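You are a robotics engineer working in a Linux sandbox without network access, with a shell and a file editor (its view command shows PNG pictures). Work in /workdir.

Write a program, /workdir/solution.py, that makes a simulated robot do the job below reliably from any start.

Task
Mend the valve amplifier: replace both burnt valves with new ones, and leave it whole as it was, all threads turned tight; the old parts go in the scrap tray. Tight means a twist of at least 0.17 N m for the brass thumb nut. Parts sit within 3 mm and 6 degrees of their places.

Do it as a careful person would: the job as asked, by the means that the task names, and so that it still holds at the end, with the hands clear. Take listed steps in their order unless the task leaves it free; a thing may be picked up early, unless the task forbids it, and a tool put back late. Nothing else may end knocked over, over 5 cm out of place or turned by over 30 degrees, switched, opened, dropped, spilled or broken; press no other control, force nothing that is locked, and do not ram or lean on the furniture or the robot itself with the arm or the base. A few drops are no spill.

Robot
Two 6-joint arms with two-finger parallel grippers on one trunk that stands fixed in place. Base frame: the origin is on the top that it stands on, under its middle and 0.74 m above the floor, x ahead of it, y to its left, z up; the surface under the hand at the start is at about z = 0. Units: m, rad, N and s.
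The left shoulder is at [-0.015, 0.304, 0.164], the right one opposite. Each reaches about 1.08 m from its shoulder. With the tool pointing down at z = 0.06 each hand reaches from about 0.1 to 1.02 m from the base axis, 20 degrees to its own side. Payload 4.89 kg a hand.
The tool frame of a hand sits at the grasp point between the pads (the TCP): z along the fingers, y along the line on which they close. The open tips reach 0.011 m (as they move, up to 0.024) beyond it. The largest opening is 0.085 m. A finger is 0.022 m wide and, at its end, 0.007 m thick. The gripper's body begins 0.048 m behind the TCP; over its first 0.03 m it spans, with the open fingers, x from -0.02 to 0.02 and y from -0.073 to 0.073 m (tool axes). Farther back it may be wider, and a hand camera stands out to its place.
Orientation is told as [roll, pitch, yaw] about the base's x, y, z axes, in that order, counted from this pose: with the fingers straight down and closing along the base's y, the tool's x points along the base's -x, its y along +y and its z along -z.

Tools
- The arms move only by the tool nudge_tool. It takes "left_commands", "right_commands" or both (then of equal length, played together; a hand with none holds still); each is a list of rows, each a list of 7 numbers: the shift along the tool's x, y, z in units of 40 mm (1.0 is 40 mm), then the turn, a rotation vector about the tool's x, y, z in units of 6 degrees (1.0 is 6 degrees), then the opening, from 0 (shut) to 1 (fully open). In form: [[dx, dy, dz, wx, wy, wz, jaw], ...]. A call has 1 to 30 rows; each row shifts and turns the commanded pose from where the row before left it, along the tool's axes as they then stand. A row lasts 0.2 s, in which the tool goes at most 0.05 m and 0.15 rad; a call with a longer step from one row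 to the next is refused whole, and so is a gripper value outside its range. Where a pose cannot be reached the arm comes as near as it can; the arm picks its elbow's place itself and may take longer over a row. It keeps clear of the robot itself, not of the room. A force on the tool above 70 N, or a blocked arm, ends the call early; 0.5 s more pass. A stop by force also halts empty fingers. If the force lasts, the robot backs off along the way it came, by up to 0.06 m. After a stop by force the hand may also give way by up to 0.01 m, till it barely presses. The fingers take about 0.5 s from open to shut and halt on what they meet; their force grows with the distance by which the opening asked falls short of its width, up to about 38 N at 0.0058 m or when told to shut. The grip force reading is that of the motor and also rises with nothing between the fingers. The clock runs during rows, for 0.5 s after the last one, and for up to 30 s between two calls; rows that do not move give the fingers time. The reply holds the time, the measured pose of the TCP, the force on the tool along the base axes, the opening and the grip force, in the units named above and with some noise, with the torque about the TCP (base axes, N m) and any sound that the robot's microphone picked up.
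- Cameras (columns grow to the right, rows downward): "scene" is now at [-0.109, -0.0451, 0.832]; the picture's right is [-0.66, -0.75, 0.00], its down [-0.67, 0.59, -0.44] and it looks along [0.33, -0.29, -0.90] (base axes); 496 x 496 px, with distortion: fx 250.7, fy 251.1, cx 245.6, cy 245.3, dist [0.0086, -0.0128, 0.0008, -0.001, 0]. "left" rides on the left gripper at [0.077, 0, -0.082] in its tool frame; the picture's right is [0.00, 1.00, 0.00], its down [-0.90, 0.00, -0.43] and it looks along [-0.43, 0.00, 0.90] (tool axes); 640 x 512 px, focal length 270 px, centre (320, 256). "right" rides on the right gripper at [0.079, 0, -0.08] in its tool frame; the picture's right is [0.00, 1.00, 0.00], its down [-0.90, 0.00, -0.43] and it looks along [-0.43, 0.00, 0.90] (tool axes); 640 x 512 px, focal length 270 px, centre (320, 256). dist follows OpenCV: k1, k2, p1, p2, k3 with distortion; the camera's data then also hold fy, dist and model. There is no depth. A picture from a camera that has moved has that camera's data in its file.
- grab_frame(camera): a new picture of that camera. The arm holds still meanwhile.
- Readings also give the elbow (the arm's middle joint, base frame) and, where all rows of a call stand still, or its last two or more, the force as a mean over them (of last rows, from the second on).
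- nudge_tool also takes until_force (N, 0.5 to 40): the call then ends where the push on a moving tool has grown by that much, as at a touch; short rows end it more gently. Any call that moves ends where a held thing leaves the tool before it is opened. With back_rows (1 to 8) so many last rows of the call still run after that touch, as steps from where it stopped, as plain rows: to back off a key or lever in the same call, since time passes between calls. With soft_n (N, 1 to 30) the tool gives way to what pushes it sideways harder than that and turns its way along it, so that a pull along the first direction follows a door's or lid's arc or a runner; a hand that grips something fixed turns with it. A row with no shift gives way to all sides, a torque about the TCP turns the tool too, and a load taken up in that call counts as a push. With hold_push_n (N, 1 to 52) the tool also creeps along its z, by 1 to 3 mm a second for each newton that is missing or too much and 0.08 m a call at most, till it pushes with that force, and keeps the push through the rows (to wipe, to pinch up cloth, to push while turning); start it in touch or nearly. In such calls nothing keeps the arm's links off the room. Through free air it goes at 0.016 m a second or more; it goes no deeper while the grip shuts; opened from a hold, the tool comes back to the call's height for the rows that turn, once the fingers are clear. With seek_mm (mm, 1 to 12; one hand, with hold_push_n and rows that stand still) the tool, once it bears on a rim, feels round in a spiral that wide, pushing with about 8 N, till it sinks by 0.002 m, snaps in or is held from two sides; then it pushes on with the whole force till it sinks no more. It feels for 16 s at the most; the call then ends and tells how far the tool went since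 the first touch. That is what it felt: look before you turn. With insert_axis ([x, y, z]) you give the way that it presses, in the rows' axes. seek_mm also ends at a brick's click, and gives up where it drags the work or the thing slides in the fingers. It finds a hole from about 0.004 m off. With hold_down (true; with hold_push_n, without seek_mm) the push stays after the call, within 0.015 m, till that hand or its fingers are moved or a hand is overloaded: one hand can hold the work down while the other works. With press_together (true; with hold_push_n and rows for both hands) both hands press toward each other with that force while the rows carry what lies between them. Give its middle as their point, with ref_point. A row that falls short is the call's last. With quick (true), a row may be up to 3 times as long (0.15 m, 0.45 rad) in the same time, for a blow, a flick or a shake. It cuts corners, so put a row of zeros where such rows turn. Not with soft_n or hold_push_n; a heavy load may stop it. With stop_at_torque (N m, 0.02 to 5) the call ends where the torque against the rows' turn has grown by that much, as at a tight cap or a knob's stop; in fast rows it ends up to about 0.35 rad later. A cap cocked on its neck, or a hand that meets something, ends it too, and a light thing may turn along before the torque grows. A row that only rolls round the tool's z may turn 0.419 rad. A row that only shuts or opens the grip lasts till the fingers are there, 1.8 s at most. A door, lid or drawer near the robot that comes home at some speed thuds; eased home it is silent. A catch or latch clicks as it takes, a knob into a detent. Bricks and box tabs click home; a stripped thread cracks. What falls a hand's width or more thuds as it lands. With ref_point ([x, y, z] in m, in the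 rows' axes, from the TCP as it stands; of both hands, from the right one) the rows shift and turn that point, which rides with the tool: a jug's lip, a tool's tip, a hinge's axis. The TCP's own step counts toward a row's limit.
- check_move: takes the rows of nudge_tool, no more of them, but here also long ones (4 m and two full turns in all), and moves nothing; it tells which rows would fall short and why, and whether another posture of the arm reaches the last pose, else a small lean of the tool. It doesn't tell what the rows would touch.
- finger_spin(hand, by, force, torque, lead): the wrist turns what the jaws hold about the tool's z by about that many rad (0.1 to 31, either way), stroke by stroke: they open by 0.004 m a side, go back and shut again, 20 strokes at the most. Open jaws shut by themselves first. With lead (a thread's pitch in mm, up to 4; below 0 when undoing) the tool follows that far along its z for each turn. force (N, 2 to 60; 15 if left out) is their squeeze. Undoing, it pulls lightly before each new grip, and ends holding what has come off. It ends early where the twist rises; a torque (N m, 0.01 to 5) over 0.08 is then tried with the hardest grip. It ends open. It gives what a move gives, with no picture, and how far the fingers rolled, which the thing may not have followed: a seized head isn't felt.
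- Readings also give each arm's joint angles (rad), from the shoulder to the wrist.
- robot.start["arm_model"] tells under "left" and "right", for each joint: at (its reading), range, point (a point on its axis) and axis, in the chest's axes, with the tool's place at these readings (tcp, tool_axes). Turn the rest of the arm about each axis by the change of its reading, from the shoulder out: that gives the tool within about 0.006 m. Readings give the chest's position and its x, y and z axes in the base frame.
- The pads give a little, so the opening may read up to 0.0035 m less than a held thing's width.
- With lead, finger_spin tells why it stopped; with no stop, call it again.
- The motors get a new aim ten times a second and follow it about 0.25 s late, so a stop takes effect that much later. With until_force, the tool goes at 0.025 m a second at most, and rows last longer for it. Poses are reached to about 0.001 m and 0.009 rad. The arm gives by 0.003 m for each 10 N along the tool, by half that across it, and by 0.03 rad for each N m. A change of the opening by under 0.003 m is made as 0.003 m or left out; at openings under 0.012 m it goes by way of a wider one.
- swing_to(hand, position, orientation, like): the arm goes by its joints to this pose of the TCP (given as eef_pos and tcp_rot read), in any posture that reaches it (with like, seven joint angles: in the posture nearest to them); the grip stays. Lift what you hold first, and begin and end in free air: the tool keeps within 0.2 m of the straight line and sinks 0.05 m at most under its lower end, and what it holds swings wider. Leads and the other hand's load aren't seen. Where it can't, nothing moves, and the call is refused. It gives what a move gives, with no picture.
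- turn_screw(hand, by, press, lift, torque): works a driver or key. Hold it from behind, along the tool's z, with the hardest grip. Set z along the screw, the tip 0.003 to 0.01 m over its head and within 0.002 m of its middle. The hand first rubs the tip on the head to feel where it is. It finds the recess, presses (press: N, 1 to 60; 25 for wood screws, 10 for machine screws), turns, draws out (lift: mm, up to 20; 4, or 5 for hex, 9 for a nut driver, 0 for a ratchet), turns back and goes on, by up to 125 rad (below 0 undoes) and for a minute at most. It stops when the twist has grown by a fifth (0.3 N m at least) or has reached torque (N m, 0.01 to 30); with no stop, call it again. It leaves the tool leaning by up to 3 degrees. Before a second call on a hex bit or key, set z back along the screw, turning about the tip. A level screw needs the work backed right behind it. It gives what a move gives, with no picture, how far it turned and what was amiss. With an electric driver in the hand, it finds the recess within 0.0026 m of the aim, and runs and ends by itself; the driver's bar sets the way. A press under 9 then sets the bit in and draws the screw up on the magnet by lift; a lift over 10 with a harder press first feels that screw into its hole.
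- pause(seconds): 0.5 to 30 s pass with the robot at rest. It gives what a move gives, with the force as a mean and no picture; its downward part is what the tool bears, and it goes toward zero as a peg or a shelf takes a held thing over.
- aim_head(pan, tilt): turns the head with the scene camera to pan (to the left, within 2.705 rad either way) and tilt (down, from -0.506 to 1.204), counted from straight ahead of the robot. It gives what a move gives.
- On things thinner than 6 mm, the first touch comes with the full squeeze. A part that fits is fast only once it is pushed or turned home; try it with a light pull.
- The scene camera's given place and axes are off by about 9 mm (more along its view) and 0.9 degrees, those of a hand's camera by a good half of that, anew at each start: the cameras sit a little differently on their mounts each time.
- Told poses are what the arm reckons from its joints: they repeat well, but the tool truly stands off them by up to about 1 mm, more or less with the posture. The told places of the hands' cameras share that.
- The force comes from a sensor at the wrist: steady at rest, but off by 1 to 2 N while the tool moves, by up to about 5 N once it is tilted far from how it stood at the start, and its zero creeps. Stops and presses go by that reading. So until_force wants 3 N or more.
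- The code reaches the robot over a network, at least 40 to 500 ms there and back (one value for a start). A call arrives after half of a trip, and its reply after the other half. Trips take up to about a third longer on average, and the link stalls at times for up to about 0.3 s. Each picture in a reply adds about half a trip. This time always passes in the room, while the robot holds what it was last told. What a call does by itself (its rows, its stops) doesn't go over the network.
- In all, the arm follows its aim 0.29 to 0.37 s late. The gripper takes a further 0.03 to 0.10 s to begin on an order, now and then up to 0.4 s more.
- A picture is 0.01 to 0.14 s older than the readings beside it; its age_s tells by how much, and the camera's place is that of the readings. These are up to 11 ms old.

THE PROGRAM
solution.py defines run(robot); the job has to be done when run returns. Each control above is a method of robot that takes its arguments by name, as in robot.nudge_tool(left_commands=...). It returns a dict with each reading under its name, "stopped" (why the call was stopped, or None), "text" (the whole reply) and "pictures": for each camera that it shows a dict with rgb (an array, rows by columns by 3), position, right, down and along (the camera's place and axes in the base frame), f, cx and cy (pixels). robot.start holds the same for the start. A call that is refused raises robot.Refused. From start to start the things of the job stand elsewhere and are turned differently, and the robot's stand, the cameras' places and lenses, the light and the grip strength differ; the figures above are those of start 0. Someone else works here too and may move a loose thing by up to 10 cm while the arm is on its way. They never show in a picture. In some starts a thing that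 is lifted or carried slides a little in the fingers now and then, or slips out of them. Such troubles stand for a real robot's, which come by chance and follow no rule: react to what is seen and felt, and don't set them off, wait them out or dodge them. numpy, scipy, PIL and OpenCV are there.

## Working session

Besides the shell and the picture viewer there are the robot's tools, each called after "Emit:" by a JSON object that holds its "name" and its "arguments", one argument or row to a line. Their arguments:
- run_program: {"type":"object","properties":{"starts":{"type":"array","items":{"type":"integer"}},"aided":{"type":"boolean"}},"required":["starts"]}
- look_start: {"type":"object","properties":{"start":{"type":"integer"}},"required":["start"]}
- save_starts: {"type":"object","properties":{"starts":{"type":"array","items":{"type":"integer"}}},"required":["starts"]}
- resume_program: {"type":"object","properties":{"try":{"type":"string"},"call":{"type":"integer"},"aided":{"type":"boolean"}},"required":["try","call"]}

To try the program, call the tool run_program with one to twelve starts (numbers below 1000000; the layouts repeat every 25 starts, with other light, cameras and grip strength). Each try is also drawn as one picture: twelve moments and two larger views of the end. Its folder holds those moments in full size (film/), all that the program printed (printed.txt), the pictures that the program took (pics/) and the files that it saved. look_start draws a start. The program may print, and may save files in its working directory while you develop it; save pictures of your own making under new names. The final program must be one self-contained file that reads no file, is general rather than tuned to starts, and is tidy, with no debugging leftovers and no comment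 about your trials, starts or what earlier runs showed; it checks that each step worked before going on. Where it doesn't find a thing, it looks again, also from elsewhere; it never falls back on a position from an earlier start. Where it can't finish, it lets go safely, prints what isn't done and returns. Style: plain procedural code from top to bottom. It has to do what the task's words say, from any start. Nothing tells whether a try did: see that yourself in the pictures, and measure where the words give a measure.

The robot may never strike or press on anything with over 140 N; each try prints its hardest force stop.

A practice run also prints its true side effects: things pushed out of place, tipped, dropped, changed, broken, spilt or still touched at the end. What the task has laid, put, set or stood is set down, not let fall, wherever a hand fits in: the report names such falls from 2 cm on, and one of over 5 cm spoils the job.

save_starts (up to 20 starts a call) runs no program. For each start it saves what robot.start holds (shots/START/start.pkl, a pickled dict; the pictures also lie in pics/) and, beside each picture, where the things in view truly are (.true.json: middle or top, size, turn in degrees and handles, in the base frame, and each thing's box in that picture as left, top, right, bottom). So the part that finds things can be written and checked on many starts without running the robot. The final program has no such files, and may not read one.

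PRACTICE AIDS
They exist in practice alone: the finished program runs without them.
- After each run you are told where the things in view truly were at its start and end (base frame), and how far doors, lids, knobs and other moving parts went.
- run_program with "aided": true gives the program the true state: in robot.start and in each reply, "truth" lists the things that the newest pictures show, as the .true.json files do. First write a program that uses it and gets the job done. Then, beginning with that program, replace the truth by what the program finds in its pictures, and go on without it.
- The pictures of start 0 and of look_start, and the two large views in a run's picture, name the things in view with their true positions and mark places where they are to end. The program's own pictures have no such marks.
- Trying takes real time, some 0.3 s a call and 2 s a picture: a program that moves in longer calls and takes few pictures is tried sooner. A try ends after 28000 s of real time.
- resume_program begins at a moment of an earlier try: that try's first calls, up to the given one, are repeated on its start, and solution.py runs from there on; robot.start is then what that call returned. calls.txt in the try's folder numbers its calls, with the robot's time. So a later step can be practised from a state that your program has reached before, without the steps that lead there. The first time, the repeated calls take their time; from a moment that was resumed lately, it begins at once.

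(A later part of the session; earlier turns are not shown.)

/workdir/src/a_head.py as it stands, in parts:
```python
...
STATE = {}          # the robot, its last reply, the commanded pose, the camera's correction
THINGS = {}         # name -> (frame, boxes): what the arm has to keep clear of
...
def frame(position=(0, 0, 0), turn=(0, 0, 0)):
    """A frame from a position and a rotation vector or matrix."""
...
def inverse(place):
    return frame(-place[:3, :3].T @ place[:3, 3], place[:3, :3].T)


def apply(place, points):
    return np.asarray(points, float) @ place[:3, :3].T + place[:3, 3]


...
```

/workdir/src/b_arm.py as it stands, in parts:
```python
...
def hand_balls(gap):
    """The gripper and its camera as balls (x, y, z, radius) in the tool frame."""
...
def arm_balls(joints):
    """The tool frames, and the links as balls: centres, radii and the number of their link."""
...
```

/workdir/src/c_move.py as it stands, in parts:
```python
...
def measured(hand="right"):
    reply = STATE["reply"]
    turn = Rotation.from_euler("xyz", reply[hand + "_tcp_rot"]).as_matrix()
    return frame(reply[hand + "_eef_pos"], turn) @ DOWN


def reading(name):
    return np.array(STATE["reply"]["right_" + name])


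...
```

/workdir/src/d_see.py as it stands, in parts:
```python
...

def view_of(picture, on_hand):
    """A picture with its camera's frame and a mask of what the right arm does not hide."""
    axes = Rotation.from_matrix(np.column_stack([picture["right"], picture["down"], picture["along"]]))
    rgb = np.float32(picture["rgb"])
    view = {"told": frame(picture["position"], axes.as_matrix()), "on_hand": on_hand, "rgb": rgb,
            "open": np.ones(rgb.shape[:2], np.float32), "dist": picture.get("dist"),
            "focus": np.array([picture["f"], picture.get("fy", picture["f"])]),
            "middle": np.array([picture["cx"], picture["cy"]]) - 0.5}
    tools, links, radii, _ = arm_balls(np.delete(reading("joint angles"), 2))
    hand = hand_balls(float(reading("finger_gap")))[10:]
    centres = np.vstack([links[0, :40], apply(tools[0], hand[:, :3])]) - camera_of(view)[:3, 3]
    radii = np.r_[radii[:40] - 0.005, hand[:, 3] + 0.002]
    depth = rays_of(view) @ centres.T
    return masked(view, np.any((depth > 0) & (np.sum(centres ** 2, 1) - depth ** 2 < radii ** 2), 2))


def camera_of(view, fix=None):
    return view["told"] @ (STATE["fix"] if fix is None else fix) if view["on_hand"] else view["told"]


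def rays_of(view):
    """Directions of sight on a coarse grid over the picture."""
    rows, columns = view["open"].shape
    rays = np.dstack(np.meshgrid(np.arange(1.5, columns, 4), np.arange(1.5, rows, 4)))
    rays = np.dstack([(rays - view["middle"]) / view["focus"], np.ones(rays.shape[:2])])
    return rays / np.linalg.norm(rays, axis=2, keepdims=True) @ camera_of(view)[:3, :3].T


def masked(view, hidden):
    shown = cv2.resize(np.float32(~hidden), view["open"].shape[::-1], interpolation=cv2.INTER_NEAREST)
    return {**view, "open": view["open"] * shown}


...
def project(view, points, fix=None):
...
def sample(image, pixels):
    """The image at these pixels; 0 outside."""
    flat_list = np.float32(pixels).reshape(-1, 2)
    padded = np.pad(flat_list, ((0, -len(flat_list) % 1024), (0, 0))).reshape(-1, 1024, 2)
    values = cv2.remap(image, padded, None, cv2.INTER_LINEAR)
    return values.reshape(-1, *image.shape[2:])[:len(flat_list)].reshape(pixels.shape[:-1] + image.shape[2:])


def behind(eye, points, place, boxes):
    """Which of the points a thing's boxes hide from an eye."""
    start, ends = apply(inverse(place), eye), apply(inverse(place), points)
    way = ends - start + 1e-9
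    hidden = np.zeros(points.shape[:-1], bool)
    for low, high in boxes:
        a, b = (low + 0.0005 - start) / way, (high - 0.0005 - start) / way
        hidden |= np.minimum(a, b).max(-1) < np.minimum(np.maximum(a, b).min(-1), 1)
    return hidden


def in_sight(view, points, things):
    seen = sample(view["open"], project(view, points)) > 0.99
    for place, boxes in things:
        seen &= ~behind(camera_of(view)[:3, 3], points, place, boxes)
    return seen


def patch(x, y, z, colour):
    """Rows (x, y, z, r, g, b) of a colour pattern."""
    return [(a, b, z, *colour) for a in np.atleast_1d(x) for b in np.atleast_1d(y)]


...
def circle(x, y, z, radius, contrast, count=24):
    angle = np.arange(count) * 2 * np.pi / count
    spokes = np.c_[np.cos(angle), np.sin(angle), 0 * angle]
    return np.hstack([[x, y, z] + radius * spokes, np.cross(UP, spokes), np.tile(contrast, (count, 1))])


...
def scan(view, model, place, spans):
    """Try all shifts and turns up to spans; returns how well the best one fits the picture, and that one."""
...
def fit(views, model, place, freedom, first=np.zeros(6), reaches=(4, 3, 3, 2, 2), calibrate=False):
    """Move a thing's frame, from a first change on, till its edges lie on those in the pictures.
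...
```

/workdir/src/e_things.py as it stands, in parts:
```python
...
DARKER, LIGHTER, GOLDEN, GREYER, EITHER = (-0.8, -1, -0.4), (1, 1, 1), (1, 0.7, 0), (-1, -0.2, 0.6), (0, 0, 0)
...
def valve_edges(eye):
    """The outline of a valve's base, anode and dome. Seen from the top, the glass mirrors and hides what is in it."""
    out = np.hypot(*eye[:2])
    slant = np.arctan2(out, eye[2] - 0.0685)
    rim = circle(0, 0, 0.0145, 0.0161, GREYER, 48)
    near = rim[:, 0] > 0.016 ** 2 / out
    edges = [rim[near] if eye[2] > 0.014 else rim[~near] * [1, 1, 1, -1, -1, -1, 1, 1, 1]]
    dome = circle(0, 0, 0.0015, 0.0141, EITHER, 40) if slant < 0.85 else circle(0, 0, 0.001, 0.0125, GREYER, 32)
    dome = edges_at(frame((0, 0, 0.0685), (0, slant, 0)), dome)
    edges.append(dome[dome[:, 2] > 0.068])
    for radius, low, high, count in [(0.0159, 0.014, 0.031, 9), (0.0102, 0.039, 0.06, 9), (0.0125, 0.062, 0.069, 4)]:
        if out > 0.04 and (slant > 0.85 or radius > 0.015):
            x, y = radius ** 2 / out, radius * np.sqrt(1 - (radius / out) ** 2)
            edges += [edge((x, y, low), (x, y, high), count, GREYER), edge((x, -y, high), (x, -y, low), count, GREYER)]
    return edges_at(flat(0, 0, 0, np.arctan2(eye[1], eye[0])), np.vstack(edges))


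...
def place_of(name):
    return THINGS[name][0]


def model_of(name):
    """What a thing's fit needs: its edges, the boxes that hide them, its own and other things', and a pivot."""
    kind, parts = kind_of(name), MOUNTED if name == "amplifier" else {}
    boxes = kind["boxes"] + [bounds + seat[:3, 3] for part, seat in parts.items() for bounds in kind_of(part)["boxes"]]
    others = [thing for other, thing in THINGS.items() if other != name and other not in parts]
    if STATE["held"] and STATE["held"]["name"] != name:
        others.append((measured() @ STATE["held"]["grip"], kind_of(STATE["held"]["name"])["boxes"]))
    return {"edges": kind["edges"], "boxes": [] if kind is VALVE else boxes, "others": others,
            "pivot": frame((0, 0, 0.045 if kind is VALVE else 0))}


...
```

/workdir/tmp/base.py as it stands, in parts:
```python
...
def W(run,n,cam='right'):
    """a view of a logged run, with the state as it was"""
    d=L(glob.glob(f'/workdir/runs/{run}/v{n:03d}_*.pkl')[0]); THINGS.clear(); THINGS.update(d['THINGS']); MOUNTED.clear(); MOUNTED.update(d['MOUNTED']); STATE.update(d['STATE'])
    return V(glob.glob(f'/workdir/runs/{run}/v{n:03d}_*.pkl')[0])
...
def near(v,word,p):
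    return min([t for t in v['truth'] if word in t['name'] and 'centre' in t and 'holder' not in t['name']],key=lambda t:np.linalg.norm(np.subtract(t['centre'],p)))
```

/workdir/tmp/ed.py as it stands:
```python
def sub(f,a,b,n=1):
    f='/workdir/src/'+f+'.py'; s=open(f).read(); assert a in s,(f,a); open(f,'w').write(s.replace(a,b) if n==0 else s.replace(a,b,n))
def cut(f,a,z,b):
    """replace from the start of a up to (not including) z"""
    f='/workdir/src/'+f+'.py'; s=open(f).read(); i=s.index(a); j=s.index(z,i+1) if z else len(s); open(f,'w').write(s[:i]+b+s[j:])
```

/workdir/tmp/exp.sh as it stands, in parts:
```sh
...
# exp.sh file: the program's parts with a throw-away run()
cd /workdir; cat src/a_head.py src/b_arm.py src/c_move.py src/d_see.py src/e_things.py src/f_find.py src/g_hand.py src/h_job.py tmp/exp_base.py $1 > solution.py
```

View /workdir/tmp/a.png

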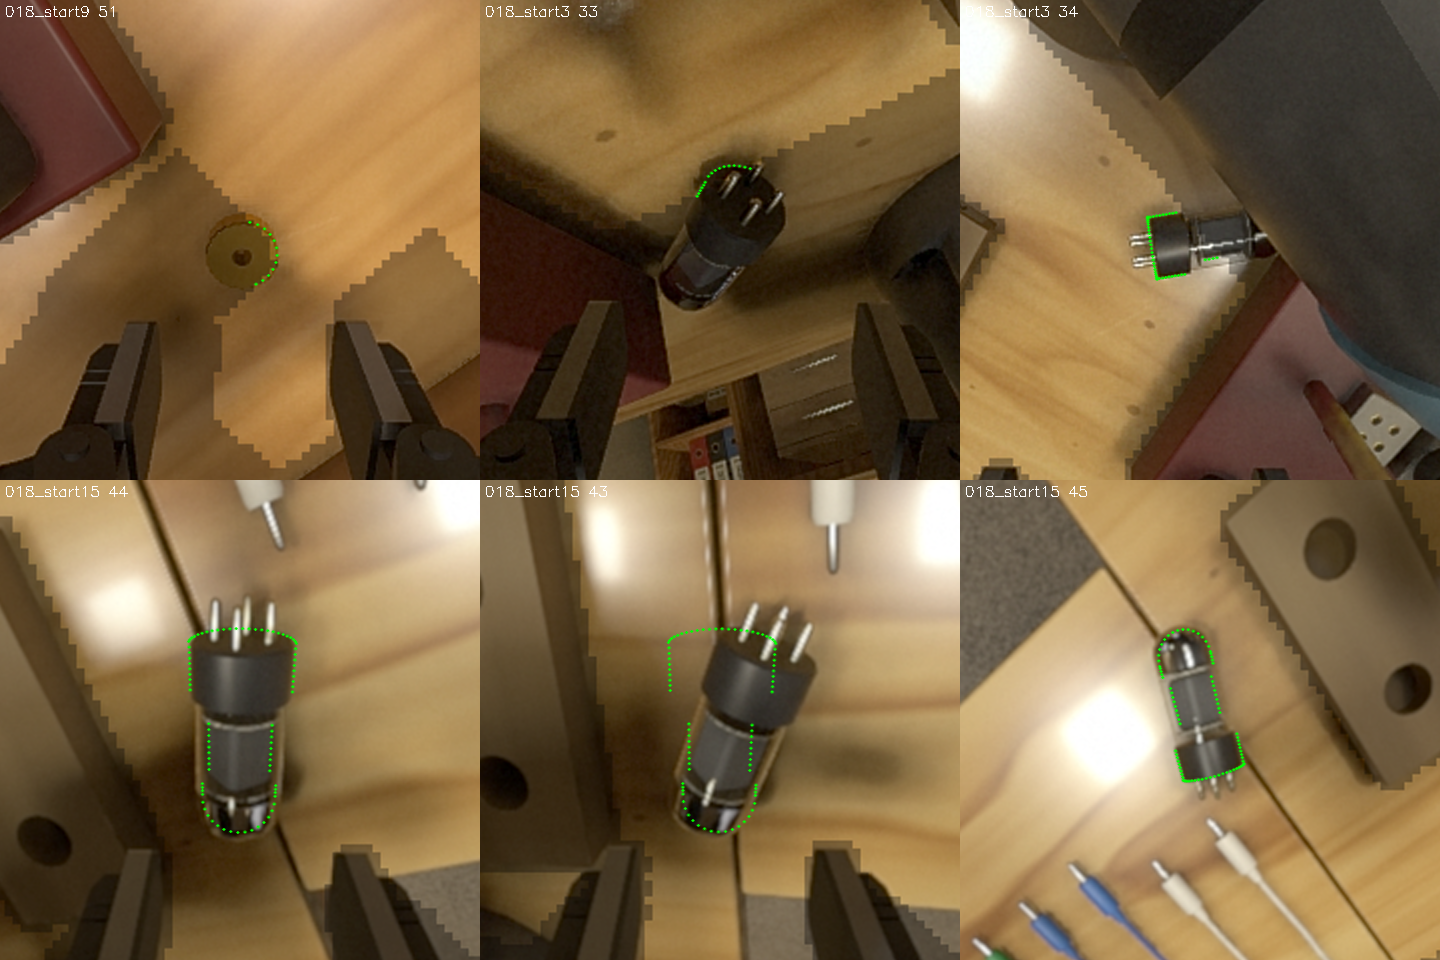

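```bash
cd /workdir && python3 - <<'EOF'
exec(open('/workdir/tmp/base.py').read())
v=W('018_start9',51); p=apply(place_of('nut 0'),(0,0,.013))[None]
for k,(pl,b) in THINGS.items(): print(k,pl[:3,3],behind(camera_of(v)[:3,3],p,pl,b))
print(sample(v['open'],project(v,p)), v['read']['right_joint angles'])
EOF
cat src/b_arm.py
```

```text
trunk [0. 0. 0.] [False]
neck [0.    0.    0.164] [False]
leaflet block [0.4868 0.     0.    ] [False]
leaflet [0.4868 0.     0.1   ] [False]
left arm [0. 0. 0.] [ True]
left hand [0.207  0.1569 0.6997] [False]
amplifier [ 0.1948 -0.2028  0.    ] [False]
valve 1 [ 0.1948 -0.2028  0.058 ] [False]
tray [0.3929 0.0572 0.    ] [False]
holder [ 0.2965 -0.4298  0.    ] [False]
nut 0 [ 0.39   -0.1331  0.    ] [False]
nut 1 [0.23   0.0274 0.    ] [False]
spare 0 [ 0.2065 -0.1604  0.058 ] [False]
spare 1 [ 0.1832 -0.2452  0.058 ] [False]
bar [ 0.1948 -0.2028  0.142 ] [False]
cage [ 0.1948 -0.2028  0.055 ] [False]
[1.] [0.405, 0.042, 0.0, 2.234, 2.276, 1.573, 1.189]
# ---------------------------------------------------------------- the arm's geometry

JOINT_LOW = np.array([-2.9, -1.6, 0.15, -1.1, 0.3, -2.98])
JOINT_HIGH = np.array([2.9, 1.9, 2.8, 4.7, 2.84, 2.98])
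FOOT = np.array([0.06, -0.42])          # the right arm's first axis
SHOULDER_SWEEP = 0.222                  # how far its shoulder swings out, at the height of the cage
HOVER = 0.065                           # how far from a thing the hand stops to look at it
CLUTTER_HEIGHT = 0.035
CAMERA_MOUNT = rolled(frame((0.077, 0, -0.0814), (0, -np.radians(25.5), 0)), np.pi / 2)
TRUNK = (np.eye(4), [box(-0.13, 0.055, -0.05, 0.05, 0, 0.19), box(-0.02, 0.14, 0.34, 0.5, 0, 0.24)])
NECK = (frame((0, 0, 0.164), (0, -0.246, 0)), [box(-0.022, 0.022, -0.022, 0.022, 0, 0.7), box(-0.08, 0.1, -0.09, 0.09, 0.58, 0.8)])
HAND_BOXES = [box(-0.043, 0.043, -0.043, 0.043, -0.17, -0.072), box(0.03, 0.105, -0.035, 0.035, -0.137, -0.073),
              box(-0.02, 0.02, -0.066, 0.066, -0.08, -0.025), box(-0.012, 0.012, -0.034, 0.034, -0.025, 0.023)]


def skeleton(joints, side=1):
    """The tool frames, and the points and axes of the links, for rows of joint angles."""
    q = np.atleast_2d(joints)[:, :, None]
    heading, zero = side * q[:, 0], 0 * q[:, 0]
    ahead = np.hstack([np.cos(heading), np.sin(heading), zero])
    aside = side * np.hstack([-np.sin(heading), np.cos(heading), zero])
    bend = q[:, 1] + q[:, 2]
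    pitch = bend - q[:, 3]
    base = zero + [FOOT[0], side * FOOT[1], 0.164]
    elbow = base + 0.425 * (np.sin(q[:, 1]) * ahead + np.cos(q[:, 1]) * UP)
    wrist = elbow + 0.392 * (np.sin(bend) * ahead + np.cos(bend) * UP)
    onward = np.cos(pitch) * ahead - np.sin(pitch) * UP
    centre = wrist + 0.134 * aside + 0.1 * onward
    z = aside * np.cos(q[:, 4]) - (np.sin(pitch) * ahead + np.cos(pitch) * UP) * np.sin(q[:, 4])
    x = -onward * np.cos(q[:, 5]) - side * np.cross(z, onward) * np.sin(q[:, 5])
    tools = np.tile(np.eye(4), (len(q), 1, 1))
    tools[:, :3] = np.stack([x, np.cross(z, x), z, centre + 0.242 * z], axis=2)
    return tools, base, elbow, wrist, centre, aside, onward


def joints_for(tool):
    """The right arm's joint angles for a tool frame, or None where it is out of reach."""
    x, z = tool[:3, 0], tool[:3, 2]
    centre = tool[:3, 3] - 0.242 * z - [*FOOT, 0.164]
    radius = np.hypot(centre[0], centre[1])
    if radius < 0.15:
        return None
    heading = np.arctan2(centre[1], centre[0]) - np.arcsin(0.134 / radius)
    ahead = np.array([np.cos(heading), np.sin(heading), 0])
    pitch = np.arctan2(-z @ ahead, -z[2])
    onward = np.cos(pitch) * ahead - np.sin(pitch) * UP
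    out, high = (centre - 0.1 * onward) @ ahead, centre[2] - 0.1 * onward[2]
    cosine = (out ** 2 + high ** 2 - 0.425 ** 2 - 0.392 ** 2) / (2 * 0.425 * 0.392)
    if abs(cosine) > 1:
        return None
    elbow = np.arccos(cosine)
    shoulder = np.arctan2(out, high) - np.arctan2(0.392 * np.sin(elbow), 0.425 + 0.392 * cosine)
    swing = np.arccos(np.clip(z[1] * ahead[0] - z[0] * ahead[1], -1, 1))
    roll = np.arctan2(-np.cross(z, onward) @ x, -onward @ x)
    joints = np.array([heading, shoulder, elbow, shoulder + elbow - pitch, swing, roll])
    return joints if np.all(joints > JOINT_LOW) and np.all(joints < JOINT_HIGH) else None


def tip_reach(gap):
    """How far the finger tips stand beyond the TCP."""
    return np.sqrt(0.0572 ** 2 - (gap / 2 - 0.005) ** 2) - 0.0335


def finger_parts(gap):
    """One finger as straight pieces: (y, z) at both ends, half width along x, half thickness."""
    y, tip = gap / 2, tip_reach(gap)
    knuckle = (y + 0.0255, tip - 0.051)
    crank = (0.055 + gap / 12, -0.063 - gap * 0.28)
    return [((y + 0.004, tip - 0.004), (y + 0.004, tip - 0.036), 0.011, 0.004),
            ((y + 0.007, tip - 0.026), (y + 0.012, tip - 0.045), 0.013, 0.007),
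            ((y + 0.012, tip - 0.042), knuckle, 0.014, 0.007),
            (knuckle, crank, 0.014, 0.008),
            ((y + 0.008, tip - 0.046), (0.013, -0.077), 0.02, 0.007)]


def hand_balls(gap):
    """The gripper and its camera as balls (x, y, z, radius) in the tool frame."""
    balls = [(0, 0, z, 0.043) for z in (-0.135, -0.115, -0.095)]
    balls += [(0, y, -0.07, 0.023) for y in (-0.02, 0, 0.02)]
    balls += [(x, y, z, 0.022) for x, z in ((0.05, -0.115), (0.083, -0.095)) for y in (-0.012, 0.012)]
    for start, end, width, radius in finger_parts(gap):
        for y, z in np.linspace(start, end, 5):
            balls += [(x, side * y, z, radius) for x in (radius - width, 0, width - radius) for side in (-1, 1)]
    return np.array(balls)


def balls_of(boxes):
    """Fill boxes with balls."""
    balls = []
    for low, high in boxes:
        radius = min(np.min(high - low) / 2, 0.014)
        axes = [np.linspace(a + radius, b - radius, int(np.ceil((b - a - 2 * radius) / 0.016)) + 1)
                for a, b in zip(low, high)]
        balls += [(x, y, z, radius) for x in axes[0] for y in axes[1] for z in axes[2]]
    return np.array(balls)


def arm_balls(joints):
    """The tool frames, and the links as balls: centres, radii and the number of their link."""
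    tools, base, elbow, wrist, centre, aside, onward = skeleton(joints)
    z = tools[:, :3, 2]
    ahead = np.cross(aside, UP)
    links = [(base - 0.13 * UP, base + 0.02 * UP, 0.066, 4),
             (base + 0.05 * aside, base + 0.145 * aside, 0.075, 5),
             (base + 0.138 * aside, elbow + 0.138 * aside, 0.062, 14),
             (elbow + 0.02 * aside, elbow + 0.155 * aside, 0.07, 4),
             (elbow + 0.007 * aside, wrist + 0.007 * aside, 0.047, 13),
             (wrist - 0.025 * aside, wrist + 0.134 * aside, 0.05, 6),
             (centre - 0.125 * onward, centre, 0.05, 5),
             (centre - 0.025 * z, centre + 0.085 * z, 0.047, 5)]
    rim = base + 0.186 * aside
    links += [(rim + 0.046 * spoke, rim - 0.046 * spoke, 0.03, 2)
              for spoke in (ahead, UP, 0.707 * (ahead + UP), 0.707 * (ahead - UP))]
    centres = np.concatenate([np.linspace(a, b, count, axis=1) for a, b, _, count in links], axis=1)
    counts = [link[3] for link in links]
    numbers = [*range(8), 1, 1, 1, 1]
    return tools, centres, np.repeat([link[2] for link in links], counts), np.repeat(numbers, counts)


def box_distance(points, place, boxes):
    """Distance from each point to the nearest of a thing's boxes (below 0 inside)."""
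    local = apply(inverse(place), points)
    nearest = np.inf
    for low, high in boxes:
        out = np.maximum(low - local, local - high)
        nearest = np.minimum(nearest, np.linalg.norm(np.maximum(out, 0), axis=-1) + np.minimum(out.max(-1), 0))
    return nearest


def room_distance(points, skip=()):
    """Distance from each point to the known things and to the odds and ends on the bench."""
    nearest = np.hypot(bench_distance("clutter", points), np.maximum(points[..., 2] - CLUTTER_HEIGHT, 0))
    for name, (place, boxes) in THINGS.items():
        if name not in skip:
            nearest = np.minimum(nearest, box_distance(points, place, boxes))
    return nearest


def clearance(joints, gap, load=None, skip=(), low=False):
    """The least room that arm, hand and load have, for each row of joint angles.

    The hand and its load may touch the things named in skip; with low, also the bench.
    """
    tools, arm, radii, link = arm_balls(joints)
    hand = hand_balls(gap) if load is None else np.vstack([hand_balls(gap), load])
    held = hand[:, :3] @ tools[:, :3, :3].transpose(0, 2, 1) + tools[:, None, :3, 3]
    room = [room_distance(arm[:, link > 0]) - radii[link > 0], room_distance(held, skip) - hand[:, 3],
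            arm[:, link > 1, 2] - radii[link > 1] - 0.01]
    bulky = slice(0, 10) if low else slice(None)
    room.append(held[:, bulky, 2] - hand[bulky, 3])
    every = np.r_[0:10, 10:len(hand):5]
    for mine, my_radii, others in ((held[:, every], hand[every, 3], (link < 3) | (link == 4)),
                                   (arm[:, link > 4], radii[link > 4], link < 3)):
        spans = np.linalg.norm(mine[:, :, None] - arm[:, None, others], axis=3) - radii[others]
        room.append(spans.min(2) - my_radii)
    return np.min([part.min(1) for part in room], axis=0)


def joint_steps(a, b, step=0.035):
    weights = np.array([1, 1, 1, 0.5, 0.5, 0.3])
    return np.linspace(a, b, int(np.max(np.abs(b - a) * weights) / step) + 2)


def find_path(start, goal, gap, load=None):
    """Joint waypoints from start to goal that keep clear of everything, or None."""
    ends = clearance(np.array([start, goal]), gap, load)

    def free(a, b):
        steps = joint_steps(a, b)
        wanted = np.full(len(steps), 0.015)
        for end, room in zip((start, goal), ends):
            wanted = np.minimum(wanted, room - 0.002 + 0.02 * np.abs(steps - end).max(1))
        return all(np.all(clearance(steps[part], gap, load) >= wanted[part])
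                   for part in (slice(None, None, 6), slice(None)))

    def raised(joints, height):
        tool = skeleton(joints)[0][0]
        return joints_for(shifted(tool, UP * max(height - tool[2, 3], 0)))

    if free(start, goal):
        return [start, goal]
    for height in (0.14, 0.2, 0.26, 0.32, 0.38, 0.44):
        path = [start, raised(start, height), raised(goal, height), goal]
        if all(q is not None for q in path) and all(free(a, b) for a, b in zip(path, path[1:])):
            return path
    random = np.random.default_rng(0)
    trees = [[[start]], [[goal]]]
    for count in range(240):
        grown, other = trees[count % 2], trees[1 - count % 2]
        near = (start, goal)[random.integers(2)]
        level = random.uniform() < 0.7 and max(abs(q[4] - np.pi / 2) for q in (start, goal)) < 0.05
        via = near + random.normal(size=6) * [0.4, 0.35, 0.4, 0.4, 0.3, 0.9]
        if level:
            via[3:5] = via[1] + via[2] - (near[1] + near[2] - near[3]), near[4]
        via = np.clip(via, JOINT_LOW, JOINT_HIGH)
        if skeleton(via)[0][0, 2, 2] > -0.45 or clearance(via, gap, load)[0] < 0.015:
            continue
        stems = [min(tree, key=lambda path: np.abs(path[-1] - via).sum()) for tree in (grown, other)]
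        if free(stems[0][-1], via):
            grown.append(stems[0] + [via])
            if free(via, stems[1][-1]):
                path = grown[-1] + stems[1][::-1]
                return path[::-1] if count % 2 else path
    return None
```

```bash
cd /workdir && cat > tmp/p1.py <<'EOF'
exec(open('/workdir/tmp/ed.py').read())
f='src/d_see.py'
cut(f,'def view_of','def camera_of','''def view_of(picture, on_hand):
    """A picture with its camera's frame, how far away the right arm is in it, and a mask of the rest."""
    axes = Rotation.from_matrix(np.column_stack([picture["right"], picture["down"], picture["along"]]))
    rgb = np.float32(picture["rgb"])
    view = {"told": frame(picture["position"], axes.as_matrix()), "on_hand": on_hand, "tool": measured(), "rgb": rgb,
            "open": np.ones(rgb.shape[:2], np.float32), "dist": picture.get("dist"),
            "focus": np.array([picture["f"], picture.get("fy", picture["f"])]),
            "middle": np.array([picture["cx"], picture["cy"]]) - 0.5}
    tools, links, radii, _ = arm_balls(np.delete(reading("joint angles"), 2))
    hand = hand_balls(float(reading("finger_gap")))[10:]
    centres = np.vstack([links[0, :40], apply(tools[0], hand[:, :3])]) - camera_of(view)[:3, 3]
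    radii = np.r_[radii[:40] - 0.005, hand[:, 3] + 0.002]
    depth = rays_of(view) @ centres.T
    inside = radii ** 2 + depth ** 2 - np.sum(centres ** 2, 1)
    depth = np.where((depth > 0) & (inside > 0), depth - np.sqrt(np.abs(inside)), 9).min(2)
    view["depth"] = cv2.resize(np.float32(depth), rgb.shape[1::-1], interpolation=cv2.INTER_NEAREST)
    return masked(view, depth < 9)


''')
sub(f,"hidden |= np.minimum(a, b).max(-1) < np.minimum(np.maximum(a, b).min(-1), 1)","hidden |= np.maximum(np.minimum(a, b).max(-1), 0) < np.minimum(np.maximum(a, b).min(-1), 1)")
cut(f,'def in_sight','def patch','''def in_sight(view, points, things):
    eye = camera_of(view)[:3, 3]
    seen = sample(view["depth"], project(view, points)) > np.linalg.norm(points - eye, axis=-1) + 0.02
    for place, boxes in things:
        seen &= ~behind(eye, points, place, boxes)
    return seen


''')
f='src/e_things.py'
sub(f,'''    edges.append(dome[dome[:, 2] > 0.068])
''','''    edges.append(dome[dome[:, 2] > 0.068])
    if out > 0.04 and slant < 0.85:
        bands = np.vstack([circle(0, 0, 0.031, 0.016, EITHER, 40), circle(0, 0, 0.062, 0.0142, EITHER, 48)])
        edges.append(bands[bands[:, 0] > 0.008])
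''')
sub(f,'''measured() @ STATE["held"]["grip"], kind_of''','''measured() @ STATE["held"]["grip"], kind_of''')
EOF
python3 tmp/p1.py; cat tmp/ed.py; cat > tmp/t32.py <<'EOF'
exec(open('/workdir/tmp/base.py').read())
C=[('018_start1',32),('018_start1',50),('018_start6',32),('018_start6',40),('018_start9',32),('018_start9',38),('018_start14',33),('018_start14',39),('018_start3',31),('018_start8',56),('018_start8',62),('018_start15',41),('018_start15',66)]
def mh(view,spans,free):
    name, grip = STATE["held"]["name"], STATE["held"]["grip"]
    model, place = {**model_of(name), "pivot": inverse(grip) @ frame((0, 0, 0.012))}, view['tool'] @ grip
    _, change = scan(view, model, place, spans)
    return fit([view], model, place, free, change)
for run,n in C:
    v=W(run,n); est=measured()@STATE['held']['grip']; c=apply(est,(0,0,.041)); t=near(v,'valve',c); R=measured()[:3,:3]
    s=f"{run[4:]:8s}{n} tilt {t['tilt']} prior {((c-t['centre'])@R*1e3).round(1)}"
    for spans,free in (((0.006, 0, 0.01, 0, 0.1, 0),(0.002, 0.0005, 0.003, 0.02, 0.03, 0.02)),((0.007, 0, 0.008, 0, 0.0, 0),(0.003, 0.0003, 0.003, 0.005, 0.005, 0)),((0.007, 0, 0.008, 0, 0.04, 0),(0.003, 0.0003, 0.003, 0.008, 0.012, 0))):
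        p,sh=mh(v,spans,free); c=apply(p,(0,0,.041))
        s+=f" | {((c-t['centre'])@R*1e3).round(1)} tl {np.degrees(p[:3,2]@R)[:2].round(1)} {sh:.2f}"
    print(s)
EOF
python3 tmp/t32.py
```

```text
def sub(f,a,b,n=1):
    f='/workdir/src/'+f+'.py'; s=open(f).read(); assert a in s,(f,a); open(f,'w').write(s.replace(a,b) if n==0 else s.replace(a,b,n))
def cut(f,a,z,b):
    """replace from the start of a up to (not including) z"""
    f='/workdir/src/'+f+'.py'; s=open(f).read(); i=s.index(a); j=s.index(z,i+1) if z else len(s); open(f,'w').write(s[:i]+b+s[j:])
start1  32 tilt 2 prior [ 0.7 -0.7 -0.3] | [ 4.7 -0.8 -3.4] tl [-2.1  1. ] 0.62 | [ 5.6 -0.8 -4.8] tl [-0.3  0.4] 0.61 | [ 5.7 -0.9 -4.8] tl [-0.6  0.6] 0.61
start1  50 tilt 1 prior [ 0.7  0.1 -1.5] | [-1.   1.1  0.4] tl [ 0.4 -0.7] 0.98 | [-1.2  1.   0.6] tl [ 0.2 -0.4] 0.98 | [-1.2  1.   0.7] tl [ 0.2 -0.7] 0.96
start6  32 tilt 1 prior [ 0.1  0.2 -1.3] | [-1.2 -0.   0.4] tl [-0.9 -0.3] 0.92 | [-0.8  0.  -0.3] tl [-0.2 -0.2] 0.92 | [-1.   0.  -0.1] tl [-0.4 -0.2] 0.92
start6  40 tilt 1 prior [ 3.7  0.9 -2.4] | [-0.1  1.  -0.6] tl [1.5 0.3] 0.98 | [-0.7  0.9 -0.2] tl [ 0.3 -0.2] 0.94 | [-0.7  0.9 -0.2] tl [ 0.3 -0.2] 0.94
start9  32 tilt 1 prior [-0.4 -0.1 -0.2] | [-0.6 -0.2  0.5] tl [-0.2 -0.6] 0.98 | [-0.4 -0.   0.4] tl [ 0.3 -0.2] 0.98 | [-0.4 -0.1  0.4] tl [ 0.1 -0.3] 0.94
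start9  38 tilt 1 prior [-0.3 -0.2 -0.5] | [-0.5 -0.1  0.2] tl [-0.1 -0.7] 0.96 | [-0.3 -0.1 -0.1] tl [ 0.1 -0.3] 0.94 | [-0.4 -0.1  0.1] tl [ 0.  -0.4] 0.94
start14 33 tilt 0 prior [ 0.3 -0.7  0.3] | [-0.1 -0.4 -0.1] tl [-0.9  0. ] 0.98 | [ 0.1 -0.5  0.2] tl [ 0.1 -0.2] 0.96 | [ 0.1 -0.5  0.2] tl [-0.  -0.2] 0.98
start14 39 tilt 1 prior [ 0.8  0.3 -1.1] | [0.1 0.3 0.3] tl [-0.9  0.6] 0.94 | [0.4 0.1 0.2] tl [-0.3  0.1] 0.96 | [0.2 0.1 0.3] tl [-0.6  0.2] 0.96
start3  31 tilt 0 prior [ 0.8 -1.  -1.3] | [-0.  -1.   0.4] tl [-0.5  0.7] 0.98 | [ 0.4 -1.1 -0.3] tl [-0.1  0.3] 0.96 | [ 0.2 -1.1 -0.1] tl [-0.3  0.4] 0.96
start8  56 tilt 1 prior [ 0.6 -0.2  1.6] | [-0.5  0.1  0.8] tl [-1.5 -0.9] 0.96 | [ 0.3  0.1 -0.4] tl [-0.3 -0.4] 0.98 | [0.  0.1 0. ] tl [-0.7 -0.6] 1.00
start8  62 tilt 3 prior [0.9 0.5 0. ] | [ 1.6  0.6 -1.2] tl [-1.9  0.5] 0.84 | [ 3.   0.5 -3.1] tl [-0.2  0. ] 0.78 | [ 2.6  0.5 -2.7] tl [-0.6  0.1] 0.80
start15 41 tilt 2 prior [ 2.8 -1.3 -3.7] | [ 2.4 -0.5 -2.2] tl [ 0.2 -1.1] 0.79 | [ 2.6 -0.6 -2.2] tl [ 0.1 -0.3] 0.71 | [ 2.6 -0.6 -2.3] tl [ 0.2 -0.7] 0.73
start15 66 tilt 2 prior [ 0.5 -0.7 -1.8] | [-0.1 -0.2 -0.6] tl [-0.6 -1.2] 0.85 | [ 0.6 -0.3 -1.3] tl [-0.1 -0.5] 0.77 | [ 0.4 -0.3 -1.1] tl [-0.2 -0.8] 0.83Traceback (most recent call last):
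  File "/workdir/tmp/p1.py", line 3, in <module>
    cut(f,'def view_of','def camera_of','''def view_of(picture, on_hand):
    ~~~^^^^^^^^^^^^^^^^^^^^^^^^^^^^^^^^^^^^^^^^^^^^^^^^^^^^^^^^^^^^^^^^^^
        """A picture with its camera's frame, how far away the right arm is in it, and a mask of the rest."""
        ^^^^^^^^^^^^^^^^^^^^^^^^^^^^^^^^^^^^^^^^^^^^^^^^^^^^^^^^^^^^^^^^^^^^^^^^^^^^^^^^^^^^^^^^^^^^^^^^^^^^^
    ...<16 lines>...
    
    
    ''')
    ^^^^
  File "<string>", line 5, in cut
FileNotFoundError: [Errno 2] No such file or directory: '/workdir/src/src/d_see.py.py'
```

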